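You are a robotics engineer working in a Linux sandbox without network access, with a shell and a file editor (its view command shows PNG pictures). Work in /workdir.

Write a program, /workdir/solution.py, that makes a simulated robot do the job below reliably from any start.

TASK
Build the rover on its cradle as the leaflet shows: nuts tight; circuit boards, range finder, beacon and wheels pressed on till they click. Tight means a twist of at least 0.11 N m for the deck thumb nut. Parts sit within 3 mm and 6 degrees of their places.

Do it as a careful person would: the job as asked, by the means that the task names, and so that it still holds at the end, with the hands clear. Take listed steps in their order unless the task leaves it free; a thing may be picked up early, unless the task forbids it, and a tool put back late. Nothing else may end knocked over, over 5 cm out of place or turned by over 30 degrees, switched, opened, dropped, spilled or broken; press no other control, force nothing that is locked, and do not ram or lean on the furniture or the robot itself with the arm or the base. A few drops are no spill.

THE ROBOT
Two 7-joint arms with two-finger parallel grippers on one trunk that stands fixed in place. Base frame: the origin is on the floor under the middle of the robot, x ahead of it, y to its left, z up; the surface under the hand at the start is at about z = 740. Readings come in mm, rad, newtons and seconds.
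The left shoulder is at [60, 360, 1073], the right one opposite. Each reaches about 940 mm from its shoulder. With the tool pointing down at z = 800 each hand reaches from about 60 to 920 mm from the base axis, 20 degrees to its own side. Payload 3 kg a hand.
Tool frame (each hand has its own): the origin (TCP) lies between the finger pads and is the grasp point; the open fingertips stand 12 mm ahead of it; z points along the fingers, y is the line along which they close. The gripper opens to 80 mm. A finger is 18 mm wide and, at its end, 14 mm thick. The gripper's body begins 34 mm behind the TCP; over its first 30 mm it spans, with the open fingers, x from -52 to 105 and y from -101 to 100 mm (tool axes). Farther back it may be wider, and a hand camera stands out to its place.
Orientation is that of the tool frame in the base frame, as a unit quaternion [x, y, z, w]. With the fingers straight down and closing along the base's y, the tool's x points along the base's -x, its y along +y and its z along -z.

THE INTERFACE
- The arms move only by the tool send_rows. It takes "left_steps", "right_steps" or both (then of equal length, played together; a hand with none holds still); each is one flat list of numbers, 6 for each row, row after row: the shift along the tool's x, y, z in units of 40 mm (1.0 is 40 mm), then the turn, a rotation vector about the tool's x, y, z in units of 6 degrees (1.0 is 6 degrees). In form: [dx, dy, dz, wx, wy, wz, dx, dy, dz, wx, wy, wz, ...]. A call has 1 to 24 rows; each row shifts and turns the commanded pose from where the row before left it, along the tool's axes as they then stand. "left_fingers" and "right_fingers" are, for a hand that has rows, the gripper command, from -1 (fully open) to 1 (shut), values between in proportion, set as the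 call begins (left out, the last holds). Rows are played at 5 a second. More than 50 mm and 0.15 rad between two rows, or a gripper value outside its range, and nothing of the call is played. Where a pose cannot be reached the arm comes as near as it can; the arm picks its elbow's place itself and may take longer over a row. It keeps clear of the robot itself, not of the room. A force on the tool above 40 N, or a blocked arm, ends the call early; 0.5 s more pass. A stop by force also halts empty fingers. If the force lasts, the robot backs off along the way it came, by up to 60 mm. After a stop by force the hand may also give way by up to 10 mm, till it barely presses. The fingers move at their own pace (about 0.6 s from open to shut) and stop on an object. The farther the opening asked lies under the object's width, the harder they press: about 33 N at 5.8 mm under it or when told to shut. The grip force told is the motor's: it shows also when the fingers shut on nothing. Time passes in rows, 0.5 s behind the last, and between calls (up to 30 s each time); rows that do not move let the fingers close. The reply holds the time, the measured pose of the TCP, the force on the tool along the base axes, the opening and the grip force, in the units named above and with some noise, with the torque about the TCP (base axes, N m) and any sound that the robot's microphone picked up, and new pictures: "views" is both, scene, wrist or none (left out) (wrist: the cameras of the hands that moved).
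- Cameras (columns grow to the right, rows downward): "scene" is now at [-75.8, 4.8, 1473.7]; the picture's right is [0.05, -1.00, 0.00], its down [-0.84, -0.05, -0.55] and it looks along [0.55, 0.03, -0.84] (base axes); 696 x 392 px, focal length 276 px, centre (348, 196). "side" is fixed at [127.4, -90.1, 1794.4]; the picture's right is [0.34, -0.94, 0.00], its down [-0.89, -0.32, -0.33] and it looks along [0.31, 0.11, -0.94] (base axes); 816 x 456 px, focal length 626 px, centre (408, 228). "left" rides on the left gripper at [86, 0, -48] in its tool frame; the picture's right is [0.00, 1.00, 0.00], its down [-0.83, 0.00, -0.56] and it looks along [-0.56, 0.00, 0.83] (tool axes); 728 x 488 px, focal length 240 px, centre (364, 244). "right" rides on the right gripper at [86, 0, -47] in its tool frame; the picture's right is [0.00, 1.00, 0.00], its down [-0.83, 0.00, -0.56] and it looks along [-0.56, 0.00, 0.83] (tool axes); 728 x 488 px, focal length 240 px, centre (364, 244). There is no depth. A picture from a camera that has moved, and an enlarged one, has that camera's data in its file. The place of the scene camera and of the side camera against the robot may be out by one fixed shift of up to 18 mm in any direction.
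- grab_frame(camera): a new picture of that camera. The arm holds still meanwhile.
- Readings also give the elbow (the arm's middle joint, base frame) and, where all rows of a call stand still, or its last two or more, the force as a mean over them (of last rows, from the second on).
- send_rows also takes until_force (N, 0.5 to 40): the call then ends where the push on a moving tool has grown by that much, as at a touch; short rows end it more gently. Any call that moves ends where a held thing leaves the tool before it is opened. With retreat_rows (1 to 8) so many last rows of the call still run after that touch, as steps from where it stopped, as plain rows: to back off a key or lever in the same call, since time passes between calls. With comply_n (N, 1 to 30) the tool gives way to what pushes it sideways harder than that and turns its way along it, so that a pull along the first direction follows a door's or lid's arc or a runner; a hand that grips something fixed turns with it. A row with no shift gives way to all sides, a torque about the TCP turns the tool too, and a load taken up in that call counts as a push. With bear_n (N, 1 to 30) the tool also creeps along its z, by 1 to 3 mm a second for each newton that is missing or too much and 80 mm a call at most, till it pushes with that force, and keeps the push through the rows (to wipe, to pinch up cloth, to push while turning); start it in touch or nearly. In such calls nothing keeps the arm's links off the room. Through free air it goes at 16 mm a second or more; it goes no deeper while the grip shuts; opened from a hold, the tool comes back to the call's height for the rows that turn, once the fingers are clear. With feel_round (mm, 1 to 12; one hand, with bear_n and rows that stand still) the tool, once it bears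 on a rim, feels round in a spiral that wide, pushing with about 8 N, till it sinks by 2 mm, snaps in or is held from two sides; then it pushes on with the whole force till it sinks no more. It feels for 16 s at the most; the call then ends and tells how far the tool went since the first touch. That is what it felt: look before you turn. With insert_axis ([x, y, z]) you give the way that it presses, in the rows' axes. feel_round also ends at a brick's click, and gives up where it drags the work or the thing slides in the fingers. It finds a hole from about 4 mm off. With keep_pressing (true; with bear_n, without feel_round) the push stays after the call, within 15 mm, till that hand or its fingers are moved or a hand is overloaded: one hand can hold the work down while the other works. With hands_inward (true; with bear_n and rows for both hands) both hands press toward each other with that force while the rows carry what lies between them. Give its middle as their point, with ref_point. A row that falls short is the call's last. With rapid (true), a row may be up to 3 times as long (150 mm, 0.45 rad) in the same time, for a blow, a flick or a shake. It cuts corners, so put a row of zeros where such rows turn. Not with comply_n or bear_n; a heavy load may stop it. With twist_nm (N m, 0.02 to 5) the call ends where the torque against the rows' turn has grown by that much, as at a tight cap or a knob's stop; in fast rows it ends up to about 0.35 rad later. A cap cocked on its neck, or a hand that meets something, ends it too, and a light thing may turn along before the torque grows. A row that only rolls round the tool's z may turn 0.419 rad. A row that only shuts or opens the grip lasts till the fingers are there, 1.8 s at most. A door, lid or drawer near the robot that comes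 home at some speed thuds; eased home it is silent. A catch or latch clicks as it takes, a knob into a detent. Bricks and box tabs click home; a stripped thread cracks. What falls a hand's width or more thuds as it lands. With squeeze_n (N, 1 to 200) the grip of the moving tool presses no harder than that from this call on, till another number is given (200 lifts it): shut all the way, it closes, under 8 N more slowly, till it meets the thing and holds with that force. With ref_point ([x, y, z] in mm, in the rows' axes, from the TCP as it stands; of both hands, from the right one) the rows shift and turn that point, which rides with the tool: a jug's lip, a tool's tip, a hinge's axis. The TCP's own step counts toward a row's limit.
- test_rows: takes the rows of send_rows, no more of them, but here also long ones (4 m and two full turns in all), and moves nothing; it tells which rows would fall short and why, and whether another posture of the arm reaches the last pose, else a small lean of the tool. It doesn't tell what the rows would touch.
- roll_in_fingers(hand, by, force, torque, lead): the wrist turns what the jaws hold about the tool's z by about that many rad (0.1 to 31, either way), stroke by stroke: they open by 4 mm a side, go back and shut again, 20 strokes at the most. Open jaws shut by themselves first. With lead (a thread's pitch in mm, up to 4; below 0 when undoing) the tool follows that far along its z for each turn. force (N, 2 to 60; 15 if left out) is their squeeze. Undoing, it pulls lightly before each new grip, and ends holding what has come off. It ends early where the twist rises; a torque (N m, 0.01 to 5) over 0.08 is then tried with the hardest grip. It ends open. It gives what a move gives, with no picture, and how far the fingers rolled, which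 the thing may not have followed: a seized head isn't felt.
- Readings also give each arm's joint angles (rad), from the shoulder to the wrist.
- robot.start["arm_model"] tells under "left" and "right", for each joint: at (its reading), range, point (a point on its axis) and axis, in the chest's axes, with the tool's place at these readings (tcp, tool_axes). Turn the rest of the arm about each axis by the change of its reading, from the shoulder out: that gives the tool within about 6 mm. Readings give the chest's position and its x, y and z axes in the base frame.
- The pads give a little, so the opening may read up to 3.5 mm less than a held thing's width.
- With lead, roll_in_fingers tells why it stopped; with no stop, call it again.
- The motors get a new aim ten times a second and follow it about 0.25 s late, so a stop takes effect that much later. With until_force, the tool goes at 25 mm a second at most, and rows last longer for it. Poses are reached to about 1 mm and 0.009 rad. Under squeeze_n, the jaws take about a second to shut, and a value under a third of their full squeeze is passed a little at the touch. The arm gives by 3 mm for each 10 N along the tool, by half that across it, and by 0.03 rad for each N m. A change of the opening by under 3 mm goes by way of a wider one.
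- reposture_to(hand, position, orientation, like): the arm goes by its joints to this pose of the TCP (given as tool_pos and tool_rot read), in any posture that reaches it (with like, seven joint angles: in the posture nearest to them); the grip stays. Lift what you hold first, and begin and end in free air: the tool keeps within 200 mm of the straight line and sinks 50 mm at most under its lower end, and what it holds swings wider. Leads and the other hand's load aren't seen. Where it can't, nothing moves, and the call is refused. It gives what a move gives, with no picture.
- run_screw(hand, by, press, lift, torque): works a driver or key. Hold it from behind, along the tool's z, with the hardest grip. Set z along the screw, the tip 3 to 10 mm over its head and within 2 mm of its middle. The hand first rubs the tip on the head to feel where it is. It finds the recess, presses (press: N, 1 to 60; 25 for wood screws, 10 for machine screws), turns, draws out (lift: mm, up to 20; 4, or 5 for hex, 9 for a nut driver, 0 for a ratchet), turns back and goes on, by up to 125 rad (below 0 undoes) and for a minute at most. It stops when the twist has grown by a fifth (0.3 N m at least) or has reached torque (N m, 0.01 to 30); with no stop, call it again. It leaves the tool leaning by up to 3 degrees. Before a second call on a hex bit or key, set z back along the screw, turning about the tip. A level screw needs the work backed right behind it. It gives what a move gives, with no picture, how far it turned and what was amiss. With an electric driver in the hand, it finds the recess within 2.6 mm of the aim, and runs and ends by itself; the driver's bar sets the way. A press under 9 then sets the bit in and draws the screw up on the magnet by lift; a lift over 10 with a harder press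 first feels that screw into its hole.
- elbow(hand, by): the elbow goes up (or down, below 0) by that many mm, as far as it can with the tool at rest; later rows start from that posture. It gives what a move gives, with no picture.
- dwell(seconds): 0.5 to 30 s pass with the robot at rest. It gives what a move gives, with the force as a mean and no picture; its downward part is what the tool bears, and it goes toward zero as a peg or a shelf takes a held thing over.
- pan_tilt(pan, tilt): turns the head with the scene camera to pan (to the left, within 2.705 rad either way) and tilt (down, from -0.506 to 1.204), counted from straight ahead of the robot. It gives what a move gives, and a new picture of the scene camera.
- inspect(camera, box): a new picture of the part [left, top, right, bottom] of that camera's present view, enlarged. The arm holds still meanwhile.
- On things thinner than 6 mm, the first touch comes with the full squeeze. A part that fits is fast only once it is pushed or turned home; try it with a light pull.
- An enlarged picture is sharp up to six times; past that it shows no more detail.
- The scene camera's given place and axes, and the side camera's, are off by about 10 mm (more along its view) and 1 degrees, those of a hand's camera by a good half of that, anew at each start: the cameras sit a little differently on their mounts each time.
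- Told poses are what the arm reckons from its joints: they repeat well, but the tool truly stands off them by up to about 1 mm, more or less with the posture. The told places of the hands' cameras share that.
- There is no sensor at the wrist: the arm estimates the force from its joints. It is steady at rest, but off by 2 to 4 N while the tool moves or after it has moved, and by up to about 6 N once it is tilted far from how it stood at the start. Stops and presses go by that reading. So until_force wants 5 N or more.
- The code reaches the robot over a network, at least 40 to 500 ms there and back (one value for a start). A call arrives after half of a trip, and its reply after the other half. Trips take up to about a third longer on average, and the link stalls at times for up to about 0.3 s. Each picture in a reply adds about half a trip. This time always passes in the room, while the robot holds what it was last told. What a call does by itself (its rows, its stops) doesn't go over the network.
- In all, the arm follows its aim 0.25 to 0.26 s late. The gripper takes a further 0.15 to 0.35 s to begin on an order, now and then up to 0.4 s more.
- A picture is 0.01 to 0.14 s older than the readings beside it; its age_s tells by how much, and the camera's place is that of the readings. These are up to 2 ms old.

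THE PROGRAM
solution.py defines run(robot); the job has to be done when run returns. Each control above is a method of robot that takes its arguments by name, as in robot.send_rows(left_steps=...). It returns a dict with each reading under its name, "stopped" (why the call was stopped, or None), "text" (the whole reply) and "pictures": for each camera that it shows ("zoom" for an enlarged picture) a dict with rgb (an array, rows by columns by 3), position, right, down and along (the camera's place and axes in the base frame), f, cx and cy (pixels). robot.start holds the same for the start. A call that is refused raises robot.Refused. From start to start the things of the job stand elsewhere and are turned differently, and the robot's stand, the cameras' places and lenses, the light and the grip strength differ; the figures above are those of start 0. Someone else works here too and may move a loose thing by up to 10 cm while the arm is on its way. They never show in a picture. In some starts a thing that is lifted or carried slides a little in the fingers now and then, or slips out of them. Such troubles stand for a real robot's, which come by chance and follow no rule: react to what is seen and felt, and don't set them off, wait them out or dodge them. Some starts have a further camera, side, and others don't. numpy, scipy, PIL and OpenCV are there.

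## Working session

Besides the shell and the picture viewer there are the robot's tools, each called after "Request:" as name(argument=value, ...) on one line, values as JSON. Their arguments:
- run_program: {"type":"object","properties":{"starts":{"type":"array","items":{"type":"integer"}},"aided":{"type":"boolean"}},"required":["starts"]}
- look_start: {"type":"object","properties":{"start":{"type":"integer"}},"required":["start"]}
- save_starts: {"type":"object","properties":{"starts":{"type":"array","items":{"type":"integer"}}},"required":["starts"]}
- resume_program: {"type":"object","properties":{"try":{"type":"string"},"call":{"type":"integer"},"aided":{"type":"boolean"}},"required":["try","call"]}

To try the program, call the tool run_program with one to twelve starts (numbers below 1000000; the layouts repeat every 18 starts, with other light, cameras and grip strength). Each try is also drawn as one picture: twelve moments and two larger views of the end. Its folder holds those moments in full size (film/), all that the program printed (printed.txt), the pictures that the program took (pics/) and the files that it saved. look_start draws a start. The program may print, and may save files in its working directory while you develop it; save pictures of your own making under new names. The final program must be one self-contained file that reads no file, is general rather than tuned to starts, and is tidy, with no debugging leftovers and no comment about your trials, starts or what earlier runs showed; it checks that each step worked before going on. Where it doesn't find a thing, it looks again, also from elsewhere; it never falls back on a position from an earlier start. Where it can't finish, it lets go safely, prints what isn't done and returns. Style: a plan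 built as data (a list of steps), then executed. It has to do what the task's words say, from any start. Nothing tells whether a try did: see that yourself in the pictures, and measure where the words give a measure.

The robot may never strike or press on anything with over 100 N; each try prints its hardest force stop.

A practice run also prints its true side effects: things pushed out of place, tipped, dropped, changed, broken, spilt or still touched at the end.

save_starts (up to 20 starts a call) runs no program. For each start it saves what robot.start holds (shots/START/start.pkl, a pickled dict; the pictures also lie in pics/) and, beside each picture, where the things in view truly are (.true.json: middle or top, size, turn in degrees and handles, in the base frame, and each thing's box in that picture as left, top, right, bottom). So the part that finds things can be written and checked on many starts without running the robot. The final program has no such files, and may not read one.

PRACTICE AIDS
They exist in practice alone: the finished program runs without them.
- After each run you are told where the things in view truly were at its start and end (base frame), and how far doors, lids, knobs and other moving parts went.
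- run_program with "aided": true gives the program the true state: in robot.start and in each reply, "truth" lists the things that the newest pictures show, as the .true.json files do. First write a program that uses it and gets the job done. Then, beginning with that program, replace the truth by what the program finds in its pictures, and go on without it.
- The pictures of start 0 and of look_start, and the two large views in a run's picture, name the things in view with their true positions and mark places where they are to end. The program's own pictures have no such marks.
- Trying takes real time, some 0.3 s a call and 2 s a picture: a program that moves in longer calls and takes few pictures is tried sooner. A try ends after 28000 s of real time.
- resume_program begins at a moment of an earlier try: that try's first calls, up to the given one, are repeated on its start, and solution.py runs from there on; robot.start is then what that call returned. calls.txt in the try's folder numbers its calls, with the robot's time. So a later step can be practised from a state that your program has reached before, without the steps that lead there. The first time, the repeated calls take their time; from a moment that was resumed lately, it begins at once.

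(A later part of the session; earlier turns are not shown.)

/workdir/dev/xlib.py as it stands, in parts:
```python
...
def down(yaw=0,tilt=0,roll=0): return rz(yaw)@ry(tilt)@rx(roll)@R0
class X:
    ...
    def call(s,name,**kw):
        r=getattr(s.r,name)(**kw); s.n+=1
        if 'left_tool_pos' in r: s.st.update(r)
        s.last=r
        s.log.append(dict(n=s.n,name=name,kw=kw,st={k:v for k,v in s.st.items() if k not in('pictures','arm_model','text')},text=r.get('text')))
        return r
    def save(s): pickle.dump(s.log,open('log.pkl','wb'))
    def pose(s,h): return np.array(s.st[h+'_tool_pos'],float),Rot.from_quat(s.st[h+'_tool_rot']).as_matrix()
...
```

```bash
cd /workdir; python3 - <<'EOF'
import pickle
L=pickle.load(open('runs/004_start0/log.pkl','rb'))
for l in L:
    if l['name']=='send_rows':
        h='left' if 'left_steps' in l['kw'] else 'right'
        s=l['st']
        print(l['n'],h[0],s['clock'],len(l['kw'][h+'_steps'])//6,s[h+'_tool_pos'],s[h+'_joint angles'],s[h+'_elbow'],(s['stopped'] or '')[:30])
EOF
```

```text
1 r 1.6 5 [479.1, -450.6, 1050.3] [-0.054, -0.34, -0.154, 2.487, -0.058, 0.99, -0.169] [31.0, -370.8, 1397.9] 
2 l 2.5 1 [491.0, 228.1, 1099.3] [0.161, -0.316, 0.126, 2.334, 0.044, 1.122, 0.264] [37.9, 352.9, 1398.9] 
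3 l 4.5 7 [520.8, -0.1, 950.4] [0.339, 0.52, 0.281, 1.651, 0.15, 1.428, 0.557] [265.1, 264.0, 1308.1] 
4 l 5.3 1 [522.5, 0.5, 948.4] [0.332, 0.524, 0.283, 1.651, 0.162, 1.424, 0.553] [266.9, 265.0, 1307.0] 
6 l 7.0 4 [430.4, 0.2, 941.9] [0.466, 0.096, 0.307, 2.32, -0.051, 0.733, 0.805] [145.9, 289.0, 1379.9] 
8 l 10.2 12 [488.8, 48.1, 925.7] [0.274, 0.168, 0.354, 2.283, -0.084, 0.702, -0.883] [176.2, 297.9, 1372.2] 
10 l 12.5 7 [545.5, 46.5, 958.6] [0.168, 0.246, 0.419, 2.08, -0.129, 0.845, -1.778] [202.0, 301.9, 1361.0] 
12 l 18.1 20 [459.0, -52.1, 942.1] [-0.398, 1.716, 1.808, 2.005, -1.609, 1.841, -3.643] [382.0, 408.1, 1047.0] 
14 l 19.1 19 [458.8, -52.2, 941.9] [-0.398, 1.714, 1.808, 2.004, -1.609, 1.843, -3.643] [382.0, 408.1, 1047.0] 
16 l 20.2 1 [458.8, -52.2, 941.9] [-0.398, 1.714, 1.808, 2.004, -1.609, 1.843, -3.643] [382.0, 408.1, 1047.0] 
17 l 21.0 9 [457.8, -50.9, 941.9] [-0.401, 1.714, 1.808, 2.009, -1.607, 1.843, -3.641] [382.0, 409.0, 1046.9] 
18 l 21.8 9 [456.6, -51.1, 941.8] [-0.401, 1.714, 1.808, 2.012, -1.607, 1.841, -3.637] [382.0, 409.0, 1046.9] 
20 l 22.9 8 [454.8, -50.4, 940.7] [-0.405, 1.716, 1.805, 2.021, -1.606, 1.841, -3.643] [382.1, 410.9, 1046.2] 
22 l 24.0 8 [454.7, -50.5, 940.8] [-0.405, 1.716, 1.805, 2.019, -1.606, 1.841, -3.643] [382.1, 410.9, 1046.2] 
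24 l 25.1 19 [453.6, -50.2, 940.9] [-0.405, 1.716, 1.805, 2.023, -1.606, 1.84, -3.641] [382.1, 411.0, 1047.0] 
26 l 26.1 1 [453.7, -50.2, 941.0] [-0.405, 1.716, 1.805, 2.023, -1.606, 1.84, -3.641] [382.1, 411.0, 1047.0] 
27 l 26.9 9 [452.7, -48.2, 940.7] [-0.412, 1.716, 1.805, 2.03, -1.604, 1.84, -3.639] [381.0, 413.0, 1046.0] 
28 l 27.7 9 [451.8, -47.8, 940.2] [-0.415, 1.716, 1.803, 2.033, -1.604, 1.84, -3.637] [381.0, 414.0, 1046.1] 
30 l 28.8 8 [450.0, -45.4, 939.7] [-0.422, 1.717, 1.801, 2.044, -1.602, 1.838, -3.644] [381.1, 416.0, 1046.2] 
32 l 29.9 19 [448.9, -44.7, 939.8] [-0.426, 1.717, 1.801, 2.049, -1.602, 1.838, -3.641] [380.0, 417.0, 1046.1] 
34 l 34.7 19 [444.6, 162.5, 859.1] [-1.119, 1.382, 1.524, 2.501, -1.499, 1.389, -1.248] [269.9, 603.9, 1128.1] 
36 l 39.1 18 [425.4, 142.2, 858.6] [-1.073, 1.436, 1.532, 2.515, -1.517, 1.44, -3.627] [282.1, 595.9, 1111.9] 
38 l 40.2 10 [424.7, 142.7, 859.3] [-1.075, 1.51, 1.546, 2.52, -1.559, 1.513, -3.641] [282.9, 597.9, 1090.0] 
40 l 41.3 20 [424.6, 142.6, 859.3] [-1.075, 1.508, 1.546, 2.52, -1.559, 1.513, -3.641] [283.0, 597.9, 1090.9] 
42 l 42.3 1 [424.6, 142.9, 899.8] [-1.075, 1.566, 1.662, 2.517, -1.497, 1.625, -3.641] [283.0, 599.0, 1081.9] 
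43 l 43.2 10 [424.2, 142.6, 900.4] [-1.058, 1.719, 1.686, 2.517, -1.569, 1.763, -3.644] [285.0, 593.0, 1034.9] 
44 l 44.1 10 [423.5, 140.8, 900.5] [-1.052, 1.717, 1.686, 2.515, -1.567, 1.763, -3.639] [286.9, 592.1, 1036.1] 
46 l 45.1 9 [422.8, 140.0, 899.7] [-1.052, 1.717, 1.684, 2.517, -1.569, 1.761, -3.646] [286.9, 592.1, 1036.1] 
48 l 46.2 20 [421.9, 139.2, 900.0] [-1.049, 1.717, 1.684, 2.517, -1.569, 1.759, -3.643] [286.9, 592.1, 1036.1] 
50 l 50.6 18 [407.5, 104.9, 865.6] [-0.96, 1.356, 1.538, 2.499, -1.464, 1.384, -1.087] [304.9, 566.0, 1138.0] 
52 l 51.9 2 [407.7, 105.4, 949.7] [-0.995, 1.335, 1.758, 2.48, -1.283, 1.499, -1.121] [293.0, 571.0, 1161.9] 
53 l 56.3 19 [574.5, 134.3, 950.6] [-0.609, 1.009, 1.3, 1.663, -0.611, 1.63, 0.855] [335.2, 454.8, 1222.1] 
54 l 57.1 1 [573.8, 135.2, 914.7] [-0.595, 1.037, 1.248, 1.688, -0.639, 1.571, 0.841] [340.0, 455.0, 1210.9] 
56 l 58.8 4 [503.3, 135.5, 913.9] [-0.969, 0.796, 1.466, 2.327, -1.004, 1.007, 1.148] [259.0, 504.0, 1287.9] 
58 l 62.1 12 [540.1, 172.4, 914.3] [-1.025, 1.056, 1.511, 2.236, -1.175, 1.22, -0.456] [274.1, 554.1, 1223.9] 
60 l 64.3 3 [539.5, 231.5, 904.5] [-1.333, 1.267, 1.499, 2.358, -1.189, 1.025, -0.658] [211.1, 636.0, 1161.9] 
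62 l 70.3 20 [505.9, 44.9, 905.5] [1.204, 0.33, -0.524, 2.143, -0.22, 0.841, 2.068] [159.1, 216.1, 1348.9] 
64 l 72.6 3 [527.2, 99.0, 914.1] [0.969, 0.213, -0.459, 2.269, 0.145, 0.682, 1.63] [169.1, 266.1, 1366.0] 
66 l 73.7 1 [527.2, 99.1, 914.1] [0.969, 0.213, -0.459, 2.269, 0.145, 0.682, 1.63] [169.1, 266.1, 1366.0] 
67 l 76.5 10 [522.5, 262.4, 919.0] [0.555, 0.309, -0.401, 2.061, 0.197, 1.332, 0.038] [219.9, 298.7, 1351.0] 
68 l 77.4 1 [523.3, 261.5, 918.5] [0.557, 0.307, -0.401, 2.065, 0.197, 1.321, 0.042] [219.9, 298.0, 1351.0] 
70 l 79.2 4 [441.1, 262.1, 914.9] [0.604, -0.183, -0.37, 2.733, -0.122, 0.586, 0.337] [92.0, 373.8, 1398.0] 
72 l 82.4 12 [490.0, 299.4, 897.9] [0.67, -0.023, -0.534, 2.62, -0.021, 0.536, -1.417] [136.0, 353.1, 1391.0] 
74 l 84.9 8 [532.4, 286.4, 913.9] [0.641, 0.061, -0.483, 2.463, 0.052, 0.632, -2.496] [157.1, 335.9, 1384.0] 
76 l 91.8 18 [483.3, 232.9, 899.4] [-1.288, 1.44, 1.635, 2.466, -1.44, 1.506, -3.644] [226.1, 636.8, 1119.9] 
78 l 93.0 22 [482.4, 233.3, 899.8] [-1.265, 1.723, 1.686, 2.464, -1.578, 1.761, -3.648] [232.9, 634.0, 1035.0] 
80 l 94.1 1 [482.3, 233.2, 899.7] [-1.265, 1.691, 1.681, 2.464, -1.564, 1.735, -3.646] [232.9, 636.1, 1044.0] 
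81 l 94.9 11 [480.6, 232.9, 899.9] [-1.267, 1.721, 1.686, 2.47, -1.578, 1.761, -3.644] [232.0, 635.1, 1035.3] 
82 l 95.7 11 [479.8, 232.5, 900.0] [-1.267, 1.721, 1.686, 2.471, -1.576, 1.761, -3.643] [232.0, 635.1, 1035.3] 
84 l 96.8 11 [477.6, 231.3, 900.1] [-1.267, 1.721, 1.686, 2.477, -1.576, 1.759, -3.639] [232.0, 635.1, 1035.3] 
86 l 97.8 22 [476.6, 231.5, 900.3] [-1.264, 1.714, 1.688, 2.477, -1.574, 1.765, -3.643] [233.0, 635.0, 1037.2] 
88 l 100.9 16 [382.9, 297.6, 871.2] [-1.705, 1.466, 1.597, 2.815, -1.511, 1.482, -2.276] [99.1, 682.0, 1108.2] 
90 l 101.9 12 [382.9, 297.5, 871.2] [-1.705, 1.466, 1.597, 2.817, -1.513, 1.48, -2.274] [99.1, 682.0, 1108.2] 
92 l 103.0 21 [382.9, 297.4, 871.2] [-1.705, 1.466, 1.597, 2.817, -1.513, 1.48, -2.274] [99.1, 682.0, 1108.2] 
94 l 104.0 1 [382.7, 297.4, 899.7] [-1.723, 1.408, 1.703, 2.815, -1.393, 1.459, -2.29] [93.9, 679.0, 1134.9] 
95 l 107.5 21 [351.9, 323.9, 900.4] [-1.892, 1.721, 1.632, 2.793, -1.269, 1.682, -3.641] [39.0, 683.0, 1031.1] 
96 l 108.4 13 [352.0, 322.8, 900.2] [-1.885, 1.719, 1.634, 2.791, -1.267, 1.684, -3.644] [41.0, 682.8, 1031.1] 
98 l 109.6 13 [351.2, 322.4, 900.2] [-1.887, 1.719, 1.634, 2.793, -1.267, 1.682, -3.643] [41.0, 682.8, 1031.1] 
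100 l 110.6 18 [351.2, 321.6, 900.9] [-1.881, 1.719, 1.635, 2.791, -1.264, 1.684, -3.648] [43.1, 683.0, 1031.9] 
102 l 111.8 19 [350.3, 320.8, 901.2] [-1.878, 1.716, 1.639, 2.793, -1.264, 1.686, -3.641] [44.0, 683.9, 1033.0] 
104 l 113.0 17 [346.9, 324.3, 898.1] [-1.92, 1.679, 1.63, 2.819, -1.267, 1.639, -3.541] [30.0, 684.0, 1044.1] 
106 l 114.1 8 [346.9, 324.2, 898.1] [-1.92, 1.679, 1.63, 2.819, -1.267, 1.639, -3.541] [30.0, 684.0, 1044.1] 
108 l 115.2 9 [346.9, 324.2, 898.1] [-1.92, 1.679, 1.63, 2.819, -1.267, 1.639, -3.541] [30.0, 684.0, 1044.1] 
110 l 116.2 3 [346.9, 324.2, 898.1] [-1.92, 1.679, 1.63, 2.819, -1.267, 1.639, -3.541] [30.0, 684.0, 1044.1] 
112 l 117.5 14 [350.8, 329.3, 909.9] [-1.888, 1.721, 1.677, 2.798, -1.255, 1.716, -3.637] [39.8, 684.1, 1035.2] 
113 r 118.3 1 [479.5, -450.2, 1050.0] [-0.054, -0.337, -0.15, 2.484, -0.059, 0.991, -0.166] [32.0, -370.8, 1398.2] 
114 r 121.1 11 [521.8, -0.4, 950.1] [0.356, 0.52, 0.26, 1.644, 0.159, 1.435, 0.552] [265.0, -261.0, 1306.9] 
115 r 122.0 1 [522.2, -0.0, 949.7] [0.351, 0.518, 0.26, 1.651, 0.169, 1.424, 0.548] [264.9, -263.0, 1308.2] 
117 r 123.6 4 [430.2, -0.7, 941.5] [0.487, 0.093, 0.284, 2.327, -0.044, 0.723, 0.799] [145.1, -288.8, 1380.0] 
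119 r 126.8 12 [490.0, -47.8, 925.8] [0.295, 0.169, 0.332, 2.276, -0.079, 0.707, -0.89] [176.9, -296.1, 1370.9] 
121 r 129.1 7 [543.7, -46.0, 958.8] [0.194, 0.239, 0.396, 2.087, -0.133, 0.843, -1.772] [199.9, -300.0, 1362.1] 
123 r 134.5 20 [459.3, 51.7, 942.6] [-0.396, 1.723, 1.815, 2.004, -1.614, 1.852, -3.646] [382.1, -408.1, 1045.2] 
125 r 135.5 19 [458.9, 52.1, 942.3] [-0.393, 1.721, 1.813, 2.002, -1.613, 1.852, -3.644] [382.0, -407.1, 1045.0] 
127 r 136.5 1 [458.9, 52.1, 942.3] [-0.393, 1.721, 1.813, 2.002, -1.613, 1.852, -3.644] [382.0, -407.1, 1045.0] 
128 r 137.4 9 [457.1, 51.1, 942.3] [-0.398, 1.721, 1.813, 2.009, -1.611, 1.852, -3.641] [382.1, -408.0, 1045.0] 
129 r 138.3 9 [455.7, 50.9, 941.6] [-0.401, 1.724, 1.812, 2.014, -1.607, 1.847, -3.641] [382.0, -409.0, 1043.9] 
131 r 139.4 8 [453.9, 49.0, 940.5] [-0.41, 1.724, 1.808, 2.025, -1.607, 1.845, -3.646] [381.0, -412.2, 1044.1] 
133 r 140.4 19 [452.3, 48.9, 940.6] [-0.41, 1.724, 1.808, 2.028, -1.606, 1.845, -3.643] [381.0, -412.2, 1044.1] 
135 r 141.4 1 [452.3, 48.9, 940.7] [-0.41, 1.724, 1.808, 2.028, -1.606, 1.845, -3.643] [381.0, -412.2, 1044.1] 
136 r 142.2 9 [450.1, 47.7, 940.6] [-0.414, 1.724, 1.808, 2.037, -1.604, 1.845, -3.639] [381.0, -414.0, 1043.8] 
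137 r 143.1 9 [447.6, 46.0, 939.7] [-0.421, 1.726, 1.805, 2.047, -1.602, 1.843, -3.643] [380.0, -416.1, 1043.1] 
139 r 144.2 8 [444.6, 44.0, 938.4] [-0.429, 1.728, 1.803, 2.061, -1.602, 1.841, -3.637] [379.9, -418.0, 1042.3] 
141 r 145.2 19 [443.8, 43.8, 938.6] [-0.429, 1.728, 1.803, 2.063, -1.6, 1.841, -3.644] [380.0, -417.9, 1043.0] 
143 r 149.9 19 [303.5, -137.0, 856.0] [-1.141, 1.354, 1.552, 2.813, -1.524, 1.361, -1.025] [264.1, -607.0, 1139.2] 
145 r 151.5 17 [299.7, -133.9, 856.1] [-1.129, 1.299, 1.555, 2.817, -1.503, 1.309, -1.395] [264.9, -600.1, 1157.1] 
147 r 152.5 22 [299.8, -134.0, 856.1] [-1.131, 1.3, 1.555, 2.817, -1.503, 1.309, -1.393] [265.0, -600.1, 1155.9] 
149 r 153.6 11 [299.8, -134.0, 856.1] [-1.131, 1.299, 1.555, 2.817, -1.503, 1.309, -1.393] [264.9, -600.1, 1157.0] 
151 r 154.6 1 [299.8, -134.0, 856.1] [-1.131, 1.299, 1.555, 2.817, -1.503, 1.309, -1.393] [264.9, -600.1, 1157.0] 
152 r 159.6 22 [515.0, -233.4, 899.0] [-0.951, 0.934, 1.323, 2.044, -0.653, 1.464, 0.768] [278.9, -530.0, 1244.9] 
153 r 160.7 2 [514.1, -234.4, 851.5] [-0.899, 0.986, 1.229, 2.046, -0.717, 1.401, 0.775] [294.4, -529.9, 1224.1] 
155 r 162.4 4 [462.1, -234.1, 857.4] [-1.251, 0.738, 1.417, 2.567, -1.136, 0.827, 1.077] [207.1, -545.0, 1297.9] 
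157 r 165.7 12 [476.9, -248.8, 857.9] [-1.299, 0.974, 1.447, 2.513, -1.271, 1.03, -0.48] [210.9, -595.2, 1241.9] 
159 r 167.4 8 [481.3, -245.4, 858.0] [-1.283, 1.011, 1.449, 2.498, -1.297, 1.059, -0.836] [216.2, -599.0, 1233.0] stopped in row 5 (right hand):
161 r 169.6 23 [479.6, -242.8, 857.6] [-1.278, 1.025, 1.452, 2.499, -1.314, 1.077, -1.178] [217.9, -600.0, 1228.9] stopped in row 4 (right hand):
163 r 174.7 17 [411.8, -234.7, 857.8] [-1.464, 0.651, 1.55, 2.812, -1.735, 0.642, 1.597] [162.1, -543.0, 1323.1] 
165 r 177.9 12 [448.3, -270.1, 858.3] [-1.518, 0.695, 1.333, 2.733, -1.414, 0.353, 0.195] [151.0, -573.0, 1302.8] stopped in row 8 (right hand):
167 r 179.0 1 [448.2, -270.3, 900.4] [-1.719, 0.742, 1.583, 2.78, -1.223, 0.464, 0.059] [110.1, -582.0, 1306.8] 
168 r 181.4 9 [470.2, -435.6, 899.3] [-1.396, 0.597, 1.288, 2.248, -0.572, 1.367, 0.309] [172.0, -539.8, 1321.0] 
169 r 182.6 2 [470.0, -436.7, 843.5] [-1.281, 0.689, 1.136, 2.25, -0.682, 1.285, 0.368] [197.0, -557.0, 1295.1] 
171 r 184.2 4 [418.6, -436.0, 850.5] [-1.927, 0.454, 1.52, 2.759, -0.949, 0.571, 0.454] [88.0, -521.9, 1354.8] 
173 r 190.8 12 [426.3, -446.0, 848.2] [-1.902, 0.644, 1.466, 2.704, -1.136, 0.726, -0.74] [72.9, -573.1, 1319.8] stopped in row 12 (right hand)
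175 r 193.5 10 [431.8, -446.1, 849.6] [-1.887, 0.691, 1.464, 2.683, -1.169, 0.775, -1.11] [73.0, -583.0, 1311.0] stopped in row 5 (right hand):
177 r 198.6 21 [428.2, -422.0, 849.1] [-1.848, 0.129, 1.597, 2.798, -0.358, 0.372, 1.312] [129.1, -420.1, 1387.1] 
179 r 202.9 10 [378.1, -434.7, 851.4] [-2.862, -0.01, 2.281, 2.852, -1.733, -0.138, 1.4] [132.2, -404.1, 1388.2] 
181 r 205.1 13 [398.0, -458.4, 851.4] [-2.855, -0.328, 2.183, 2.632, -1.855, -0.576, 0.862] [220.1, -383.0, 1356.8] 
183 r 206.3 2 [398.3, -457.9, 900.1] [-2.679, -0.176, 2.04, 2.546, -2.234, -0.572, 1.279] [175.0, -385.1, 1378.1] 
184 r 207.3 7 [421.5, -445.3, 899.6] [-2.852, -0.208, 2.368, 2.396, -2.491, -0.572, 1.733] [194.1, -380.0, 1370.0] 
185 r 208.1 6 [427.0, -441.8, 896.6] [-2.824, -0.236, 2.363, 2.372, -2.499, -0.581, 1.777] [202.1, -374.1, 1367.1] 
187 r 209.4 4 [460.4, -419.6, 881.5] [-2.848, -0.328, 2.512, 2.255, -2.564, -0.574, 2.07] [232.0, -359.0, 1350.8] 
189 r 210.5 10 [465.2, -417.6, 880.2] [-2.84, -0.342, 2.515, 2.236, -2.574, -0.576, 2.032] [236.0, -356.1, 1348.1] 
191 r 211.5 4 [465.2, -417.3, 884.5] [-2.822, -0.335, 2.499, 2.236, -2.583, -0.581, 2.051] [233.2, -355.1, 1350.0] 
192 l 212.3 1 [350.7, 329.1, 910.1] [-1.888, 1.717, 1.679, 2.798, -1.253, 1.712, -3.637] [40.1, 684.0, 1035.8] 
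194 l 214.0 1 [350.7, 329.1, 910.1] [-1.888, 1.717, 1.679, 2.798, -1.253, 1.712, -3.637] [40.1, 684.0, 1035.8] 
196 l 215.4 1 [350.8, 329.1, 910.1] [-1.888, 1.717, 1.679, 2.798, -1.253, 1.712, -3.637] [40.1, 684.0, 1035.8] 
198 l 217.0 1 [350.7, 329.1, 910.1] [-1.888, 1.717, 1.679, 2.798, -1.253, 1.712, -3.637] [40.1, 684.0, 1035.8] 
200 r 218.1 1 [465.2, -417.4, 884.4] [-2.824, -0.335, 2.499, 2.236, -2.583, -0.581, 2.051] [233.2, -355.1, 1350.0] 
202 r 219.7 1 [465.2, -417.4, 884.4] [-2.824, -0.335, 2.499, 2.236, -2.583, -0.581, 2.051] [233.2, -355.1, 1350.0] 
204 r 221.3 1 [465.2, -417.4, 884.4] [-2.824, -0.335, 2.499, 2.236, -2.583, -0.581, 2.051] [233.2, -355.1, 1350.0] 
206 r 222.6 1 [465.2, -417.4, 884.4] [-2.824, -0.335, 2.499, 2.236, -2.583, -0.581, 2.051] [233.2, -355.1, 1350.0] 
```

View /workdir/runs/004_start0/film.png

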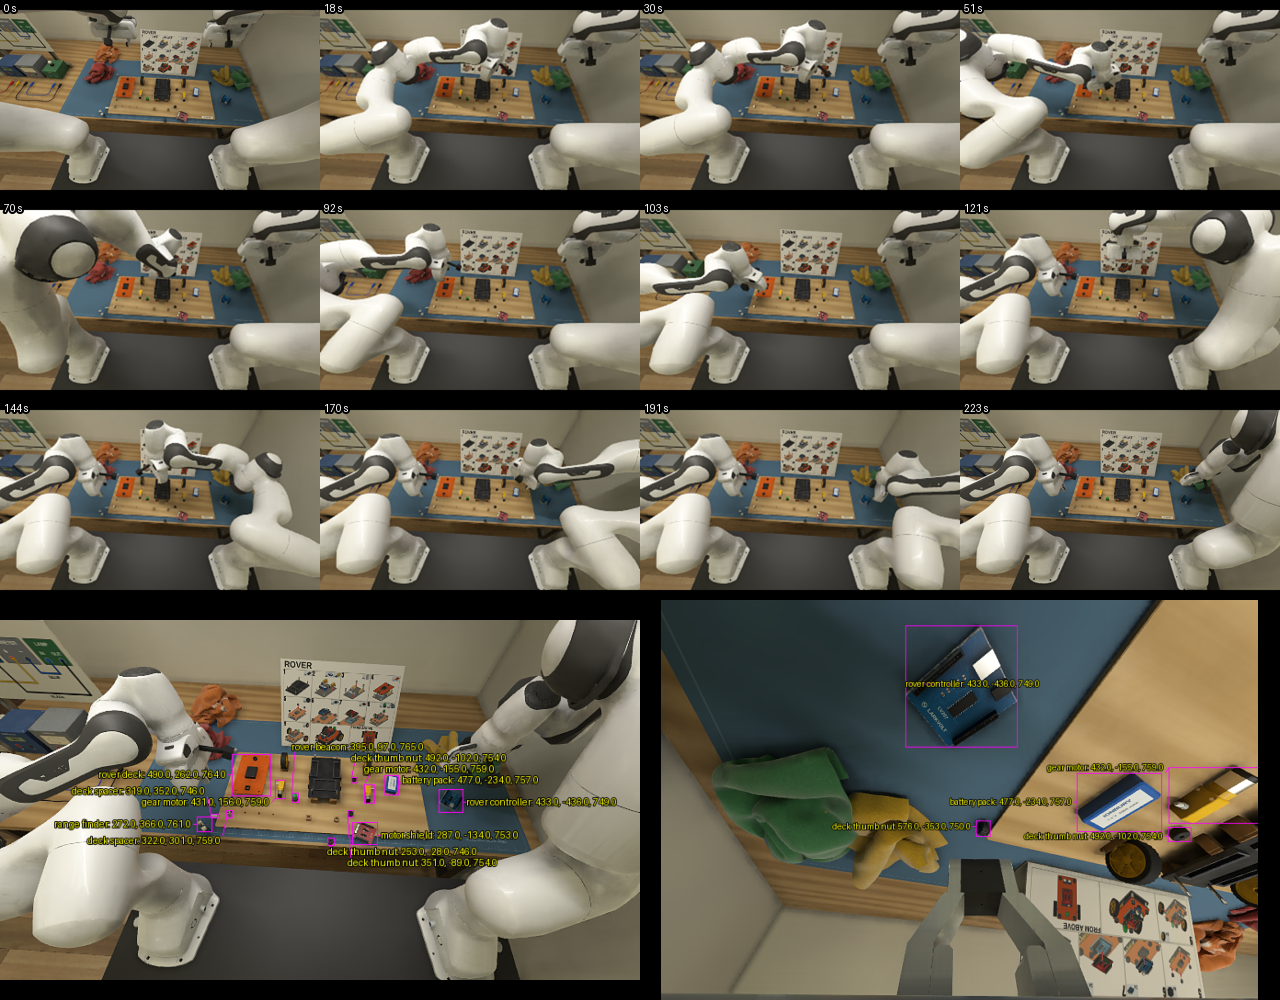

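```bash
cd /workdir/dev; cat > kin0.py <<'EOF'
def skew(a):
    return np.array([[0,-a[2],a[1]],[a[2],0,-a[0]],[-a[1],a[0],0.]])
class Kin:
    def __init__(s,start,h):
        m=start['arm_model'][h]; s.side=1 if h=='left' else -1
        C=np.array(start['chest axes']).T; o=np.array(start['chest position'])
        s.at=np.array(m['at']); s.lo,s.hi=np.array(m['range']).T
        s.pt=np.array(m['point'])@C.T+o; ax=np.array(m['axis'])@C.T; s.ax=ax/np.linalg.norm(ax,axis=1)[:,None]
        s.tcp=C@m['tcp']+o; s.R=Rot.from_matrix(C@np.array(m['tool_axes']).T).as_matrix()
        s.K=[skew(a) for a in s.ax]
    def fk(s,q):
        q=np.atleast_2d(q); n=len(q); R=np.tile(np.eye(3),(n,1,1)); t=np.zeros((n,3)); P=[];A=[]
        for j in range(7):
            P.append(R@s.pt[j]+t); A.append(R@s.ax[j])
            d=(q[:,j]-s.at[j])[:,None,None]
            R=R@(np.eye(3)+np.sin(d)*s.K[j]+(1-np.cos(d))*(s.K[j]@s.K[j])); t=P[-1]-R@s.pt[j]
        return R@s.tcp+t,R@s.R,np.stack(P,1),np.stack(A,1)
    def seed(s,p,R):
        d=p-s.pt[0]; az=np.arctan2(d[:,1],d[:,0]); q=np.tile([0,.3,0,2.0,0,.9,0],(len(p),1)).astype(float)
        q[:,0]=-s.side*az
        _,Rq,_,A=s.fk(q)
        y0=Rq[:,:,1]; y1=R[:,:,1]; a=A[:,6]
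        t=np.arctan2(np.einsum('ni,ni->n',np.cross(y0,y1),a),np.einsum('ni,ni->n',y0,y1))
        mid=(s.lo[6]+s.hi[6])/2; q[:,6]=(t-mid+np.pi)%(2*np.pi)-np.pi+mid
        return q
    def ik(s,p,R,q=None,it=25):
        p=np.atleast_2d(p).astype(float); R=np.asarray(R).reshape(-1,3,3)
        q=s.seed(p,R) if q is None else np.array(np.broadcast_to(q,(len(p),7)))
        for i in range(it):
            pq,Rq,P,A=s.fk(q)
            e=np.concatenate([(p-pq)/300,Rot.from_matrix(R@Rq.transpose(0,2,1)).as_rotvec()],1)
            J=np.concatenate([np.cross(A,pq[:,None]-P)/300,A],2).transpose(0,2,1)
            J=np.concatenate([J,np.tile([[[0,0,.1,0,0,0,0]]],(len(q),1,1))],1); e7=np.concatenate([e,-.1*q[:,2:3]*(i<it-6)],1)
            Jt=J.transpose(0,2,1)
            dq=np.linalg.solve(Jt@J+1e-3*np.eye(7),Jt@e7[...,None])[...,0]
            dq*=np.minimum(1,.5/np.abs(dq).max(1,keepdims=True).clip(1e-9))
            q=np.clip(q+dq,s.lo+[.05,.05,.05,.45,.05,.05,.05],s.hi-.05)
        return q,np.linalg.norm(e,axis=1)*300
def repo(x,h,p,R):
    if not hasattr(x,'kin'): x.kin={a:Kin(x.r.start,a) for a in('left','right')}
    q,e=x.kin[h].ik(p,R)
    if e[0]>3: print('no ik',p,e); return None
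    try: r=x.call('reposture_to',hand=h,position=[float(a) for a in p],orientation=[float(a) for a in Rot.from_matrix(R).as_quat()],like=[float(a) for a in q[0]])
    except x.r.Refused as ex: print('refused',p,ex); return None
    p1,R1=x.pose(h); x.err=(p1-p,np.degrees(Rot.from_matrix(R1@R.T).as_rotvec())); x.q=q[0]
    return r
EOF
cat > t.py <<'EOF'
exec(open('xlib.py').read()); exec(open('kin0.py').read())
np.set_printoptions(precision=2,suppress=True)
st=pickle.load(open('../shots/0/start.pkl','rb')); K={h:Kin(st,h) for h in('left','right')}
L=pickle.load(open('../runs/004_start0/log.pkl','rb'))
for l in L[::25]:
  for h in K:
    p,R,P,A=K[h].fk(l['st'][h+'_joint angles']); print(p[0]-l['st'][h+'_tool_pos'],P[0,3]-l['st'][h+'_elbow'])
t=time.time()
for h in K:
  for yaw in (-180,-90,0,90):
    print(h,yaw,*K[h].ik([500,0,800],down(yaw)))
print(time.time()-t)
for d in range(760,840,10): print(d,*K['left'].ik([60+d,360,810],down(0)),K['left'].ik([60+d,360,752],down(0))[1])
EOF
python3 t.py
cat > e3.py <<'EOF'
def run(robot):
    x=X(robot); np.set_printoptions(precision=2,suppress=True)
    t=time.time()
    for p,R in (([480,300,950],down(0)),([480,60,950],down(-90)),([480,60,950],down(60)),([480,60,950],down(-170)),([400,200,900],down(0,30)),([400,200,900],down(0,0))):
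        t0=time.time(); r=repo(x,'left',np.array(p,float),R); print(r['clock'],time.time()-t0,x.err,x.q,x.st['left_joint angles'])
    print(r['text'][:300])
    for i in range(3):
        t0=time.time();r=x.call('dwell',seconds=1); print('dwell',r['left_tool_pos'],r['left_tool_rot'],time.time()-t0)
    for d in ([0,0,0],[.3,0,0],[.3,0,0],[.3,0,0],[.3,0,0],[-.3,0,0],[-.3,0,0],[-.3,0,0],[-.3,0,0],[0,.3,0],[0,.3,0],[0,.3,0],[0,-.3,0],[0,-.3,0],[0,-.3,0],[0,0,5],[0,0,5],[0,0,20],[0,0,-30],[0,0,0],[10,0,0],[0,0,0],[-10,0,0],[0,0,0]):
        t0=time.time();r=x.call('send_rows',left_steps=[a/40 for a in d]+[0,0,0]); print(d,r['clock'],r['left_tool_pos'],r['left_tool_rot'],r['left_contact_force'],round(time.time()-t0,2))
    print(time.time()-t,time.time())
    x.save()
EOF
cat xlib.py kin0.py e3.py > ../solution.py
```

```text
[-0.26  0.01 -0.04] [ 0.15  0.19 -0.01]
[-0.25  0.02 -0.22] [-0.04 -0.29  0.31]
[-0.5  -0.21 -0.23] [-0.74 -0.27 -0.79]
[0.13 0.04 0.13] [-0.03 -0.18  0.1 ]
[ 0.01 -0.23  0.34] [-0.21  0.28 -0.28]
[0.3  0.71 0.18] [ 0.   -0.02  0.11]
[-0.5  -0.5   0.39] [-0.11  0.55 -0.43]
[0.2  0.51 0.18] [ 0.   -0.02  0.11]
[-0.27  0.03 -0.11] [-0.67  0.49 -0.32]
[0.3  0.61 0.18] [ 0.   -0.02  0.11]
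[-0.44 -0.1  -0.1 ] [-0.09 -0.33 -0.05]
[-0.37  0.36 -0.18] [0.23 0.5  0.4 ]
[ 0.23  0.68 -0.06] [-0.09 -0.33 -0.05]
[ 0.02  0.08 -0.22] [-0.22 -0.4  -0.3 ]
[0.07 0.04 0.1 ] [-0.42 -0.15 -0.02]
[ 0.25  0.08 -0.26] [ 0.52 -0.33  0.03]
[-0.6  -0.13 -0.04] [-0.42 -0.15 -0.02]
[-0.09 -0.77 -0.36] [ 0.39  0.13 -0.18]
left -180 [[ 0.69  0.52 -0.    2.14 -0.    0.49 -2.46]] [0.]
left -90 [[ 0.69  0.52  0.    2.14 -0.    0.49 -0.89]] [0.]
left 0 [[ 0.69  0.52 -0.    2.14 -0.    0.49  0.69]] [0.]
left 90 [[ 0.77  0.52 -0.08  2.14  0.08  0.49  2.03]] [53.7]
right -180 [[ 0.69  0.51 -0.    2.14  0.    0.49 -2.46]] [0.]
right -90 [[ 0.77  0.52 -0.08  2.14  0.08  0.49  2.03]] [53.66]
right 0 [[ 0.69  0.51 -0.    2.14  0.    0.49  0.69]] [0.]
right 90 [[ 0.69  0.51  0.    2.14  0.    0.49 -0.88]] [0.]
0.048407793045043945
760 [[ 0.    1.01  0.    1.18 -0.    0.95  0.  ]] [0.] [0.]
770 [[ 0.    1.05  0.    1.1  -0.    0.99  0.  ]] [0.] [0.]
780 [[ 0.    1.11  0.    1.   -0.    1.04  0.  ]] [0.] [0.]
790 [[ 0.    1.17  0.    0.88 -0.    1.09  0.  ]] [0.] [0.]
800 [[ 0.    1.26  0.    0.7  -0.    1.17  0.  ]] [0.] [44.44]
810 [[ 0.    1.45  0.    0.55 -0.    1.33  0.  ]] [7.72] [14.85]
820 [[ 0.    1.55  0.    0.55 -0.    1.41  0.  ]] [18.42] [60.97]
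830 [[ 0.    1.63  0.    0.55 -0.    1.48  0.  ]] [59.45] [313.77]
```

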